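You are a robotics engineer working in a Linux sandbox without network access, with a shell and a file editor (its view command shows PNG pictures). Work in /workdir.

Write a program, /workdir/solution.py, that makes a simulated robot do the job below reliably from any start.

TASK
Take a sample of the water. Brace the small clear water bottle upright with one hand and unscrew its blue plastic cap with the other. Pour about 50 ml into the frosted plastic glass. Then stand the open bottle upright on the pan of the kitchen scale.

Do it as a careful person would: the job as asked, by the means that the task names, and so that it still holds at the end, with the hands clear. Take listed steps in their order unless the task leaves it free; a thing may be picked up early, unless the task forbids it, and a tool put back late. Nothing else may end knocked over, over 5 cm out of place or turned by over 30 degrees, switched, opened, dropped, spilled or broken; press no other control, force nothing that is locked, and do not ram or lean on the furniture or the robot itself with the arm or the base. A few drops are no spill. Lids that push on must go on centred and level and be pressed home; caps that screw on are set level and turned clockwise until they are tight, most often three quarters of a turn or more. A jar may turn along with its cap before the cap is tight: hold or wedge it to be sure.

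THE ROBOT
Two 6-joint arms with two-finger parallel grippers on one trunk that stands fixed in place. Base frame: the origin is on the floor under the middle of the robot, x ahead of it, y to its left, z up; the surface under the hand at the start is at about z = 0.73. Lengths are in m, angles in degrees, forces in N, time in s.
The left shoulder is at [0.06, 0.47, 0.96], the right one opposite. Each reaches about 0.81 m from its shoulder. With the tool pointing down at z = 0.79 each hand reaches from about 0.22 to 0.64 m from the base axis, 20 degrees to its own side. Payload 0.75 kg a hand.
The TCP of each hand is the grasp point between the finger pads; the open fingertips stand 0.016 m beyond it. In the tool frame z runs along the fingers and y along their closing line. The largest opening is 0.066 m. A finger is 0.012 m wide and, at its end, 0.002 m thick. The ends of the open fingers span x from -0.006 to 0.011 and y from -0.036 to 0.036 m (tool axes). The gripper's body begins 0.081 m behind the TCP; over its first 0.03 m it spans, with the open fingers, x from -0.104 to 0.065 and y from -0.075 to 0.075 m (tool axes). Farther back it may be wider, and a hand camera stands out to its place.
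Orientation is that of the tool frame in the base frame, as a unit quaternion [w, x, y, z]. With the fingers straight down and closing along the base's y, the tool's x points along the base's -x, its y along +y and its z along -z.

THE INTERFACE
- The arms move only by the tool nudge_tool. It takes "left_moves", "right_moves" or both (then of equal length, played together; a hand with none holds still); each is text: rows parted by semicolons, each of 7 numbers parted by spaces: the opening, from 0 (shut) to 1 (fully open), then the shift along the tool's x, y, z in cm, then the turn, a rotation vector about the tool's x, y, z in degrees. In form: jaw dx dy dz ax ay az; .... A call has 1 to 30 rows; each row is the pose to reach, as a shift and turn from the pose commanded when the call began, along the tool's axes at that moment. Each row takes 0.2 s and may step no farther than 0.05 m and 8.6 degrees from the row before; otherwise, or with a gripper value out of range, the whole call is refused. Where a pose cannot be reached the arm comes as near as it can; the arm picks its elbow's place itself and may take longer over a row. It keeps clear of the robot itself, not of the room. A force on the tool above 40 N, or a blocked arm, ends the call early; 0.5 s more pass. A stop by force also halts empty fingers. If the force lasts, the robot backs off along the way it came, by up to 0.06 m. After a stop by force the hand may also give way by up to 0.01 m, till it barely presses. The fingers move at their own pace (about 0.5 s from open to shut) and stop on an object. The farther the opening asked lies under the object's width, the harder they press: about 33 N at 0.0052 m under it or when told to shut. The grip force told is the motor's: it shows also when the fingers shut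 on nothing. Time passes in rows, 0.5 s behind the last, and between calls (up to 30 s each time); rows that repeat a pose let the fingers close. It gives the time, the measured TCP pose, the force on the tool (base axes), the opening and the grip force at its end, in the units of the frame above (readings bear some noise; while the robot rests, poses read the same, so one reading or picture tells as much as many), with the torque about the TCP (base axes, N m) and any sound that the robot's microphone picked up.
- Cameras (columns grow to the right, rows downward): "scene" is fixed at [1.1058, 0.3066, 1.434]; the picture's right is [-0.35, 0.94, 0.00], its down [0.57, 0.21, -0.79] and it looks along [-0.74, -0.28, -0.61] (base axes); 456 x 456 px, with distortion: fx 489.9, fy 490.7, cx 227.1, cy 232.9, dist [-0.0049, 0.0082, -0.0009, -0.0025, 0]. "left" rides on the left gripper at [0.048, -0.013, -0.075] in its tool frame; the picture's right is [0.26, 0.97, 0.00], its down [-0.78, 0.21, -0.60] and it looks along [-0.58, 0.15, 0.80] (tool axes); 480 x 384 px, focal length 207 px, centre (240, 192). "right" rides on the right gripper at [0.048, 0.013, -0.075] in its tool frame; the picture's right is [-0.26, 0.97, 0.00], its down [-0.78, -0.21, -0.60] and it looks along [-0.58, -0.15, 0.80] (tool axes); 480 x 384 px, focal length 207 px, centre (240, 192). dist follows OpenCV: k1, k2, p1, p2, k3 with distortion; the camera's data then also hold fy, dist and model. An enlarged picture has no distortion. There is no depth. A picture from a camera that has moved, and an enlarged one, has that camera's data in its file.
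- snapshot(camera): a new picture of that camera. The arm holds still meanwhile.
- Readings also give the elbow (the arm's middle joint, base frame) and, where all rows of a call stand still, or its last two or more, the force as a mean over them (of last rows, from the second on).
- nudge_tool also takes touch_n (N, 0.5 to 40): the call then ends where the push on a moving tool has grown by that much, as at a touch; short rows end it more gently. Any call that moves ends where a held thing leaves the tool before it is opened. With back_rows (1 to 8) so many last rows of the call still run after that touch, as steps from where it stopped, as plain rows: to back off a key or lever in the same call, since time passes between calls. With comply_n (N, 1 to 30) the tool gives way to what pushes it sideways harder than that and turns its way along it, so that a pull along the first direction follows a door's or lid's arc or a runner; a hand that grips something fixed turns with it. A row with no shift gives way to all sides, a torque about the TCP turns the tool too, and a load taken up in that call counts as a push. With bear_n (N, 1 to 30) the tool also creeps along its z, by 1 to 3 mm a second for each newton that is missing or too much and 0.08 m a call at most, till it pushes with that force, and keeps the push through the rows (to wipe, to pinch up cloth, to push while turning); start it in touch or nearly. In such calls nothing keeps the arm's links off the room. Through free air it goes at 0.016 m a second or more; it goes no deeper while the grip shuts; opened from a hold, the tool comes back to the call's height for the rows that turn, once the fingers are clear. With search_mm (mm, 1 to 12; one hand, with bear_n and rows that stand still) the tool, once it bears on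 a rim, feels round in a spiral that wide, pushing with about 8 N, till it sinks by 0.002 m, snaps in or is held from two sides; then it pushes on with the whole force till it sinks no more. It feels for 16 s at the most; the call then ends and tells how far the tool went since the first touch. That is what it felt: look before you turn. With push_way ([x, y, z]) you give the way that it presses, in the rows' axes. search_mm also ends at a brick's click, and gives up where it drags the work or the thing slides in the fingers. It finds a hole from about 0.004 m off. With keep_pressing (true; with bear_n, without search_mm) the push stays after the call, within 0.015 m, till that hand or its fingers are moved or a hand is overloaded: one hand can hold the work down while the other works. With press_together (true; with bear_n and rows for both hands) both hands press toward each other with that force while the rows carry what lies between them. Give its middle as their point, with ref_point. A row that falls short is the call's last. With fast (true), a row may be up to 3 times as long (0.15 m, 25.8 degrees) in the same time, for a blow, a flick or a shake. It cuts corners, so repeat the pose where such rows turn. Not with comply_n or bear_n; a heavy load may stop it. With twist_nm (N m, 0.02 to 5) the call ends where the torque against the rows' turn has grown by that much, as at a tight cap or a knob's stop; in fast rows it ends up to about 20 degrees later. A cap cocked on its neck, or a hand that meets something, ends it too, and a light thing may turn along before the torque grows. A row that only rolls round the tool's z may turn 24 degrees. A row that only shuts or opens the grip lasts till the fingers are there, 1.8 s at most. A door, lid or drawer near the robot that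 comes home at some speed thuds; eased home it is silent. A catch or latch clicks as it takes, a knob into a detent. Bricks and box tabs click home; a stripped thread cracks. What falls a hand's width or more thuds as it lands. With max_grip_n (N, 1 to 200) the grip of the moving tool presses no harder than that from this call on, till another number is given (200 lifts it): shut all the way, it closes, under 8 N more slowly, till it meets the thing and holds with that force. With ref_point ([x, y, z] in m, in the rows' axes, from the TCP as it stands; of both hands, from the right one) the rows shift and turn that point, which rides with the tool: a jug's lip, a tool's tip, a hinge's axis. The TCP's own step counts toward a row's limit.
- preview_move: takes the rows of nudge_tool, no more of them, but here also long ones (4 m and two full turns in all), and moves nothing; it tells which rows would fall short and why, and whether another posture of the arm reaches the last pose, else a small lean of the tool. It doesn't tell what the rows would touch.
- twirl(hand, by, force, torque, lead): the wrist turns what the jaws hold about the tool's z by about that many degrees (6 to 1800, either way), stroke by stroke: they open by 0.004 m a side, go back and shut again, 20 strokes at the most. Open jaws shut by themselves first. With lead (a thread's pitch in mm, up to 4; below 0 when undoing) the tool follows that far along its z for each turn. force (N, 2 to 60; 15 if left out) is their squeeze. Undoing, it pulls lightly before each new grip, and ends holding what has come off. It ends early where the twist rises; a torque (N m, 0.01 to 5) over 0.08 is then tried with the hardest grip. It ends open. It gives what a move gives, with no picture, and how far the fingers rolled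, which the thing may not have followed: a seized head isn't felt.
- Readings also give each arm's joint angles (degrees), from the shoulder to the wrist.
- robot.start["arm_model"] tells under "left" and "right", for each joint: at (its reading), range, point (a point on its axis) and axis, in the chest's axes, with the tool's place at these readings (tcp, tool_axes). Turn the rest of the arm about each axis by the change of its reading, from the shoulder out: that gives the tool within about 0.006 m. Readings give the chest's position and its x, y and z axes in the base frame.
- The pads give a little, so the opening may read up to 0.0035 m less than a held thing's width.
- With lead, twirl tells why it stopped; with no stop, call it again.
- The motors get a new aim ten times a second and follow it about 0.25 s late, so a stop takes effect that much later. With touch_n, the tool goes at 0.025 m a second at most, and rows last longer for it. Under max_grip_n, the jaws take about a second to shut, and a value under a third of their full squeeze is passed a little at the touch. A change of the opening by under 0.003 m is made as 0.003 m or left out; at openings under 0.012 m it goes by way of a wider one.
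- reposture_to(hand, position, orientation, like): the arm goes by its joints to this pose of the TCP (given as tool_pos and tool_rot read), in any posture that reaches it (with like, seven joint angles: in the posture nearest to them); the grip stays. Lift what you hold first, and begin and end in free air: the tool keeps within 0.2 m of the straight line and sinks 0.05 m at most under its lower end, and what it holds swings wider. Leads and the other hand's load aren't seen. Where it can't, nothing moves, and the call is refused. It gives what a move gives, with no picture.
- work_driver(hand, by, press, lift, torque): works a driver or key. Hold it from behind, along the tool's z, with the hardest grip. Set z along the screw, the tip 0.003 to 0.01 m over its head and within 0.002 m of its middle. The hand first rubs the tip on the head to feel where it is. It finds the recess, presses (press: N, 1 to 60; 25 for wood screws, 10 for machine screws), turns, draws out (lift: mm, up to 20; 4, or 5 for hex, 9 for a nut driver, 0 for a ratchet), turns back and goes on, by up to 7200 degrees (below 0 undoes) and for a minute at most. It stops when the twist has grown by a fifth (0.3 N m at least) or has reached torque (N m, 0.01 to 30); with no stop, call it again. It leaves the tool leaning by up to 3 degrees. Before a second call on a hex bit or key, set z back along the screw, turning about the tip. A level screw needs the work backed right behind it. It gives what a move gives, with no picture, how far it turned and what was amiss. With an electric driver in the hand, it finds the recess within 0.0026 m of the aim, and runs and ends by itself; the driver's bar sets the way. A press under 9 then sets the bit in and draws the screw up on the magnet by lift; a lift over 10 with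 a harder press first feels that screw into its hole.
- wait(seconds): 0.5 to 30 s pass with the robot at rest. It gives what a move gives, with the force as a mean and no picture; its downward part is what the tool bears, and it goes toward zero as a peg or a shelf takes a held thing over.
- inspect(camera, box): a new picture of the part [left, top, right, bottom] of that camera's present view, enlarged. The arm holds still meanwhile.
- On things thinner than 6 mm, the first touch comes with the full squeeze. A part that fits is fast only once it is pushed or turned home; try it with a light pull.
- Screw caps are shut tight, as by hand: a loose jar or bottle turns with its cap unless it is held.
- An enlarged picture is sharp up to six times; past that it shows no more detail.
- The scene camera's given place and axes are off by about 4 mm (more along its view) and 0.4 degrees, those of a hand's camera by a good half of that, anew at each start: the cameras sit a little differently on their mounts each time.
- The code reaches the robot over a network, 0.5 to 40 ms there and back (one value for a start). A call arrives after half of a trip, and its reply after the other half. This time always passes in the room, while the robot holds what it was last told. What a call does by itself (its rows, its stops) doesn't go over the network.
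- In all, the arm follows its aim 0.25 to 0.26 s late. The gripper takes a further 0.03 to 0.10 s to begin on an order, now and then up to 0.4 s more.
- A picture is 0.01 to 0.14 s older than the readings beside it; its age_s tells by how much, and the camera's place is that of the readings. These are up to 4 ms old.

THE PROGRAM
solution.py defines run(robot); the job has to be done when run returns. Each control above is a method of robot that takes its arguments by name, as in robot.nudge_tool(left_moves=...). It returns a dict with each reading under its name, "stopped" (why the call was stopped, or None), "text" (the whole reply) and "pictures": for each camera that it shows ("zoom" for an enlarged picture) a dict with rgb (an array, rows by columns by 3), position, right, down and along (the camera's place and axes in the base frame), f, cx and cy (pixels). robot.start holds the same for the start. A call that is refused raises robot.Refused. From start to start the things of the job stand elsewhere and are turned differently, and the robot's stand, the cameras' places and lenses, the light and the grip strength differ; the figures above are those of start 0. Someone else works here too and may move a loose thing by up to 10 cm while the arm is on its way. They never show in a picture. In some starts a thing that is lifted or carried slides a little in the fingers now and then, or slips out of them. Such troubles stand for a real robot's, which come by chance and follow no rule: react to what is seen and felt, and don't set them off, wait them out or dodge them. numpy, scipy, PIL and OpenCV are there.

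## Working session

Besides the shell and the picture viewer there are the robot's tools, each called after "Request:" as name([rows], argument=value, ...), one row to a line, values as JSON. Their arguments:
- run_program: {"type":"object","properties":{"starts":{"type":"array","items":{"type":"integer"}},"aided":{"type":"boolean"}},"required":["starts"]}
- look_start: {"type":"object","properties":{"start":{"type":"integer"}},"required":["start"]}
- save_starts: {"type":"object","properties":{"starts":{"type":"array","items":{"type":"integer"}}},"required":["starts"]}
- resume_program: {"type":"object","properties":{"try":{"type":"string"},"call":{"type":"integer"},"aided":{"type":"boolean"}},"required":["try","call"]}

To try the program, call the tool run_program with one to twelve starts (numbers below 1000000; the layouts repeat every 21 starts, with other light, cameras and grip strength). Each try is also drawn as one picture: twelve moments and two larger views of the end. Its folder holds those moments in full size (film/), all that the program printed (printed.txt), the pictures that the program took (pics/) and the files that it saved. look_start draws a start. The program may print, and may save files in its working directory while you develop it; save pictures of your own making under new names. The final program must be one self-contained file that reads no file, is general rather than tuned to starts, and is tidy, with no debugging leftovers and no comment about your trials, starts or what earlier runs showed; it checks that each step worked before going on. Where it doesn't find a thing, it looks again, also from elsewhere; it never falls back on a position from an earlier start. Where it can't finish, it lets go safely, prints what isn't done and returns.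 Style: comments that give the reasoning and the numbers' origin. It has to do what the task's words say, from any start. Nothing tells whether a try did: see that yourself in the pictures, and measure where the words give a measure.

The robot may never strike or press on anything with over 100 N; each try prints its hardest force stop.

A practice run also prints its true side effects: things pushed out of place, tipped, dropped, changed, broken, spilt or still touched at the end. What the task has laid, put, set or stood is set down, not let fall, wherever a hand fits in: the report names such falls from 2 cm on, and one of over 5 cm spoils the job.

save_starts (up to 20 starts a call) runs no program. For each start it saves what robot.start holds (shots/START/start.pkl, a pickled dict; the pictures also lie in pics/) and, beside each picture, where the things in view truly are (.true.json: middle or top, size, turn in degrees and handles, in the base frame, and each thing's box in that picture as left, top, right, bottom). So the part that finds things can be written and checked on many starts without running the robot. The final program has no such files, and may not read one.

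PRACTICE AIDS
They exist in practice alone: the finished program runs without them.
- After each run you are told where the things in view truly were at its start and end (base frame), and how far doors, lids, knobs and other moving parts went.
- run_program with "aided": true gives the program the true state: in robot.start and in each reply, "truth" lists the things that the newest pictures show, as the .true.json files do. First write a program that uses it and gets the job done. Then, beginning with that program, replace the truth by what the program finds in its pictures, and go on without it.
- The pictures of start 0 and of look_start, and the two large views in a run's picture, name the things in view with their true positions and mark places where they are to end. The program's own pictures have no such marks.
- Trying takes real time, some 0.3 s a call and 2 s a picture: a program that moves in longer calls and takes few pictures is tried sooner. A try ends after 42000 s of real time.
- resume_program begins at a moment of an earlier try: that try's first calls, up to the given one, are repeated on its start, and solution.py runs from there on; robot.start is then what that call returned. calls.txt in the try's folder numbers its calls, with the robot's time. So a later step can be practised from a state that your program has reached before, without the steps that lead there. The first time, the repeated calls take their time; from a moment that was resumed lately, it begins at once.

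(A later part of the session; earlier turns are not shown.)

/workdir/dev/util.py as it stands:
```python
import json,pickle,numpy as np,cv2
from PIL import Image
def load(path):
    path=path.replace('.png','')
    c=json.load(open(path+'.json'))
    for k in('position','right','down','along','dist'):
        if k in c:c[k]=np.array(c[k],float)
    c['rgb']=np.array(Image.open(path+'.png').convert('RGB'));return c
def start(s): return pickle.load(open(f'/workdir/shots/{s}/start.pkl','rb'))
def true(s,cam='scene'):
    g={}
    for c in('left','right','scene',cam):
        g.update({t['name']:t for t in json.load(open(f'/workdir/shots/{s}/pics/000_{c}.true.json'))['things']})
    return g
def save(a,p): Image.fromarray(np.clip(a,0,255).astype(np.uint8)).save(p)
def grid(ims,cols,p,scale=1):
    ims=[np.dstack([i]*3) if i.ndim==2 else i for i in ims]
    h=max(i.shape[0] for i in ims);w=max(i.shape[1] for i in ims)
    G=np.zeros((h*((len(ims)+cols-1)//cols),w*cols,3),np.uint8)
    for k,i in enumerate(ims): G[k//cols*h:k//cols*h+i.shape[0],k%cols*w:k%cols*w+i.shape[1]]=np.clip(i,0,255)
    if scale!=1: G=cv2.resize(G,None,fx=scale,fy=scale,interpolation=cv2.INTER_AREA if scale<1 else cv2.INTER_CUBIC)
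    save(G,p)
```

```bash
cd /workdir && ls runs | tail -8 && cmp solution.py dev/final_candidate2.py && echo same && wc -l solution.py && cat dev/last.py
```

```text
054_start303
054_start304
054_start305
054_start306
054_start307
054_start308
054_start309
054_start310
same
1826 solution.py
"""Montage of each try's last gauge picture (the last zoom from the right hand's camera) and of its end."""
import sys,glob,json,cv2,numpy as np; sys.path.insert(0,'dev')
from util import grid
ims=[];ends=[]
for d in sys.argv[1:]:
    scene=np.array(json.load(open(d+'/pics/000_scene.json'))['position'])
    best=None
    fs=sorted(glob.glob(d+'/pics/*_zoom.json'),key=lambda f:int(f.split('/')[-1].split('_')[0]))
    pos=[np.array(json.load(open(f))['position']) for f in fs]
    # the gauge's place is the one most zooms were taken from
    cnt=[sum(np.linalg.norm(p-q)<0.01 for q in pos) for p in pos]
    g=pos[int(np.argmax(cnt))]
    best=[f for f,p in zip(fs,pos) if np.linalg.norm(p-g)<0.01][-1]
    im=cv2.resize(cv2.imread(best[:-5]+'.png'),(480,480))[...,::-1].copy()
    p=[l.strip() for l in open(d+'/printed.txt') if l.startswith('poured')]
    cv2.putText(im,d[14:]+' '+(p[-1] if p else '-')+' #'+best.split('/')[-1][:3],(5,25),0,.8,(255,255,0),2); ims.append(im)
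    e=cv2.resize(cv2.imread(sorted(glob.glob(d+'/film/*.png'))[-1]),(480,480))[...,::-1].copy()
    cv2.putText(e,d[14:],(5,25),0,.8,(255,255,0),2); ends.append(e)
grid(ims,4,'/tmp/m.png',1.0); grid(ends,4,'/tmp/e.png',1.0)
```

```bash
cd /workdir && ls -d runs/054_* && ls runs/054_* | head -40
```

```text
runs/054_start300
runs/054_start301
runs/054_start302
runs/054_start303
runs/054_start304
runs/054_start305
runs/054_start306
runs/054_start307
runs/054_start308
runs/054_start309
runs/054_start310
runs/054_start300:
calls.txt
film
film.png
pics
printed.txt
solution.py

runs/054_start301:
calls.txt
film
film.png
pics
printed.txt
solution.py

runs/054_start302:
calls.txt
film
film.png
pics
printed.txt
solution.py

runs/054_start303:
calls.txt
film
film.png
pics
printed.txt
solution.py

runs/054_start304:
calls.txt
film
film.png
pics
printed.txt
solution.py
```

```bash
cd /workdir && python dev/last.py runs/054_* && for d in runs/054_*; do echo "== $d"; cat $d/printed.txt | tail -5; done
```

```text
== runs/054_start300
poured 52 ml
done
== runs/054_start301
poured 55 ml
done
== runs/054_start302
poured 52 ml
done
== runs/054_start303
poured 48 ml
done
== runs/054_start304
poured 49 ml
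done
== runs/054_start305
poured 54 ml
done
== runs/054_start306
poured 49 ml
done
== runs/054_start307
taking the bottle anew: the left arm stopped: stopped in row 5 (left hand): the held thing left the tool; the commanded pose is now the measured one
poured 50 ml
done
== runs/054_start308
poured 52 ml
done
== runs/054_start309
poured 50 ml
done
== runs/054_start310
poured 52 ml
done
```

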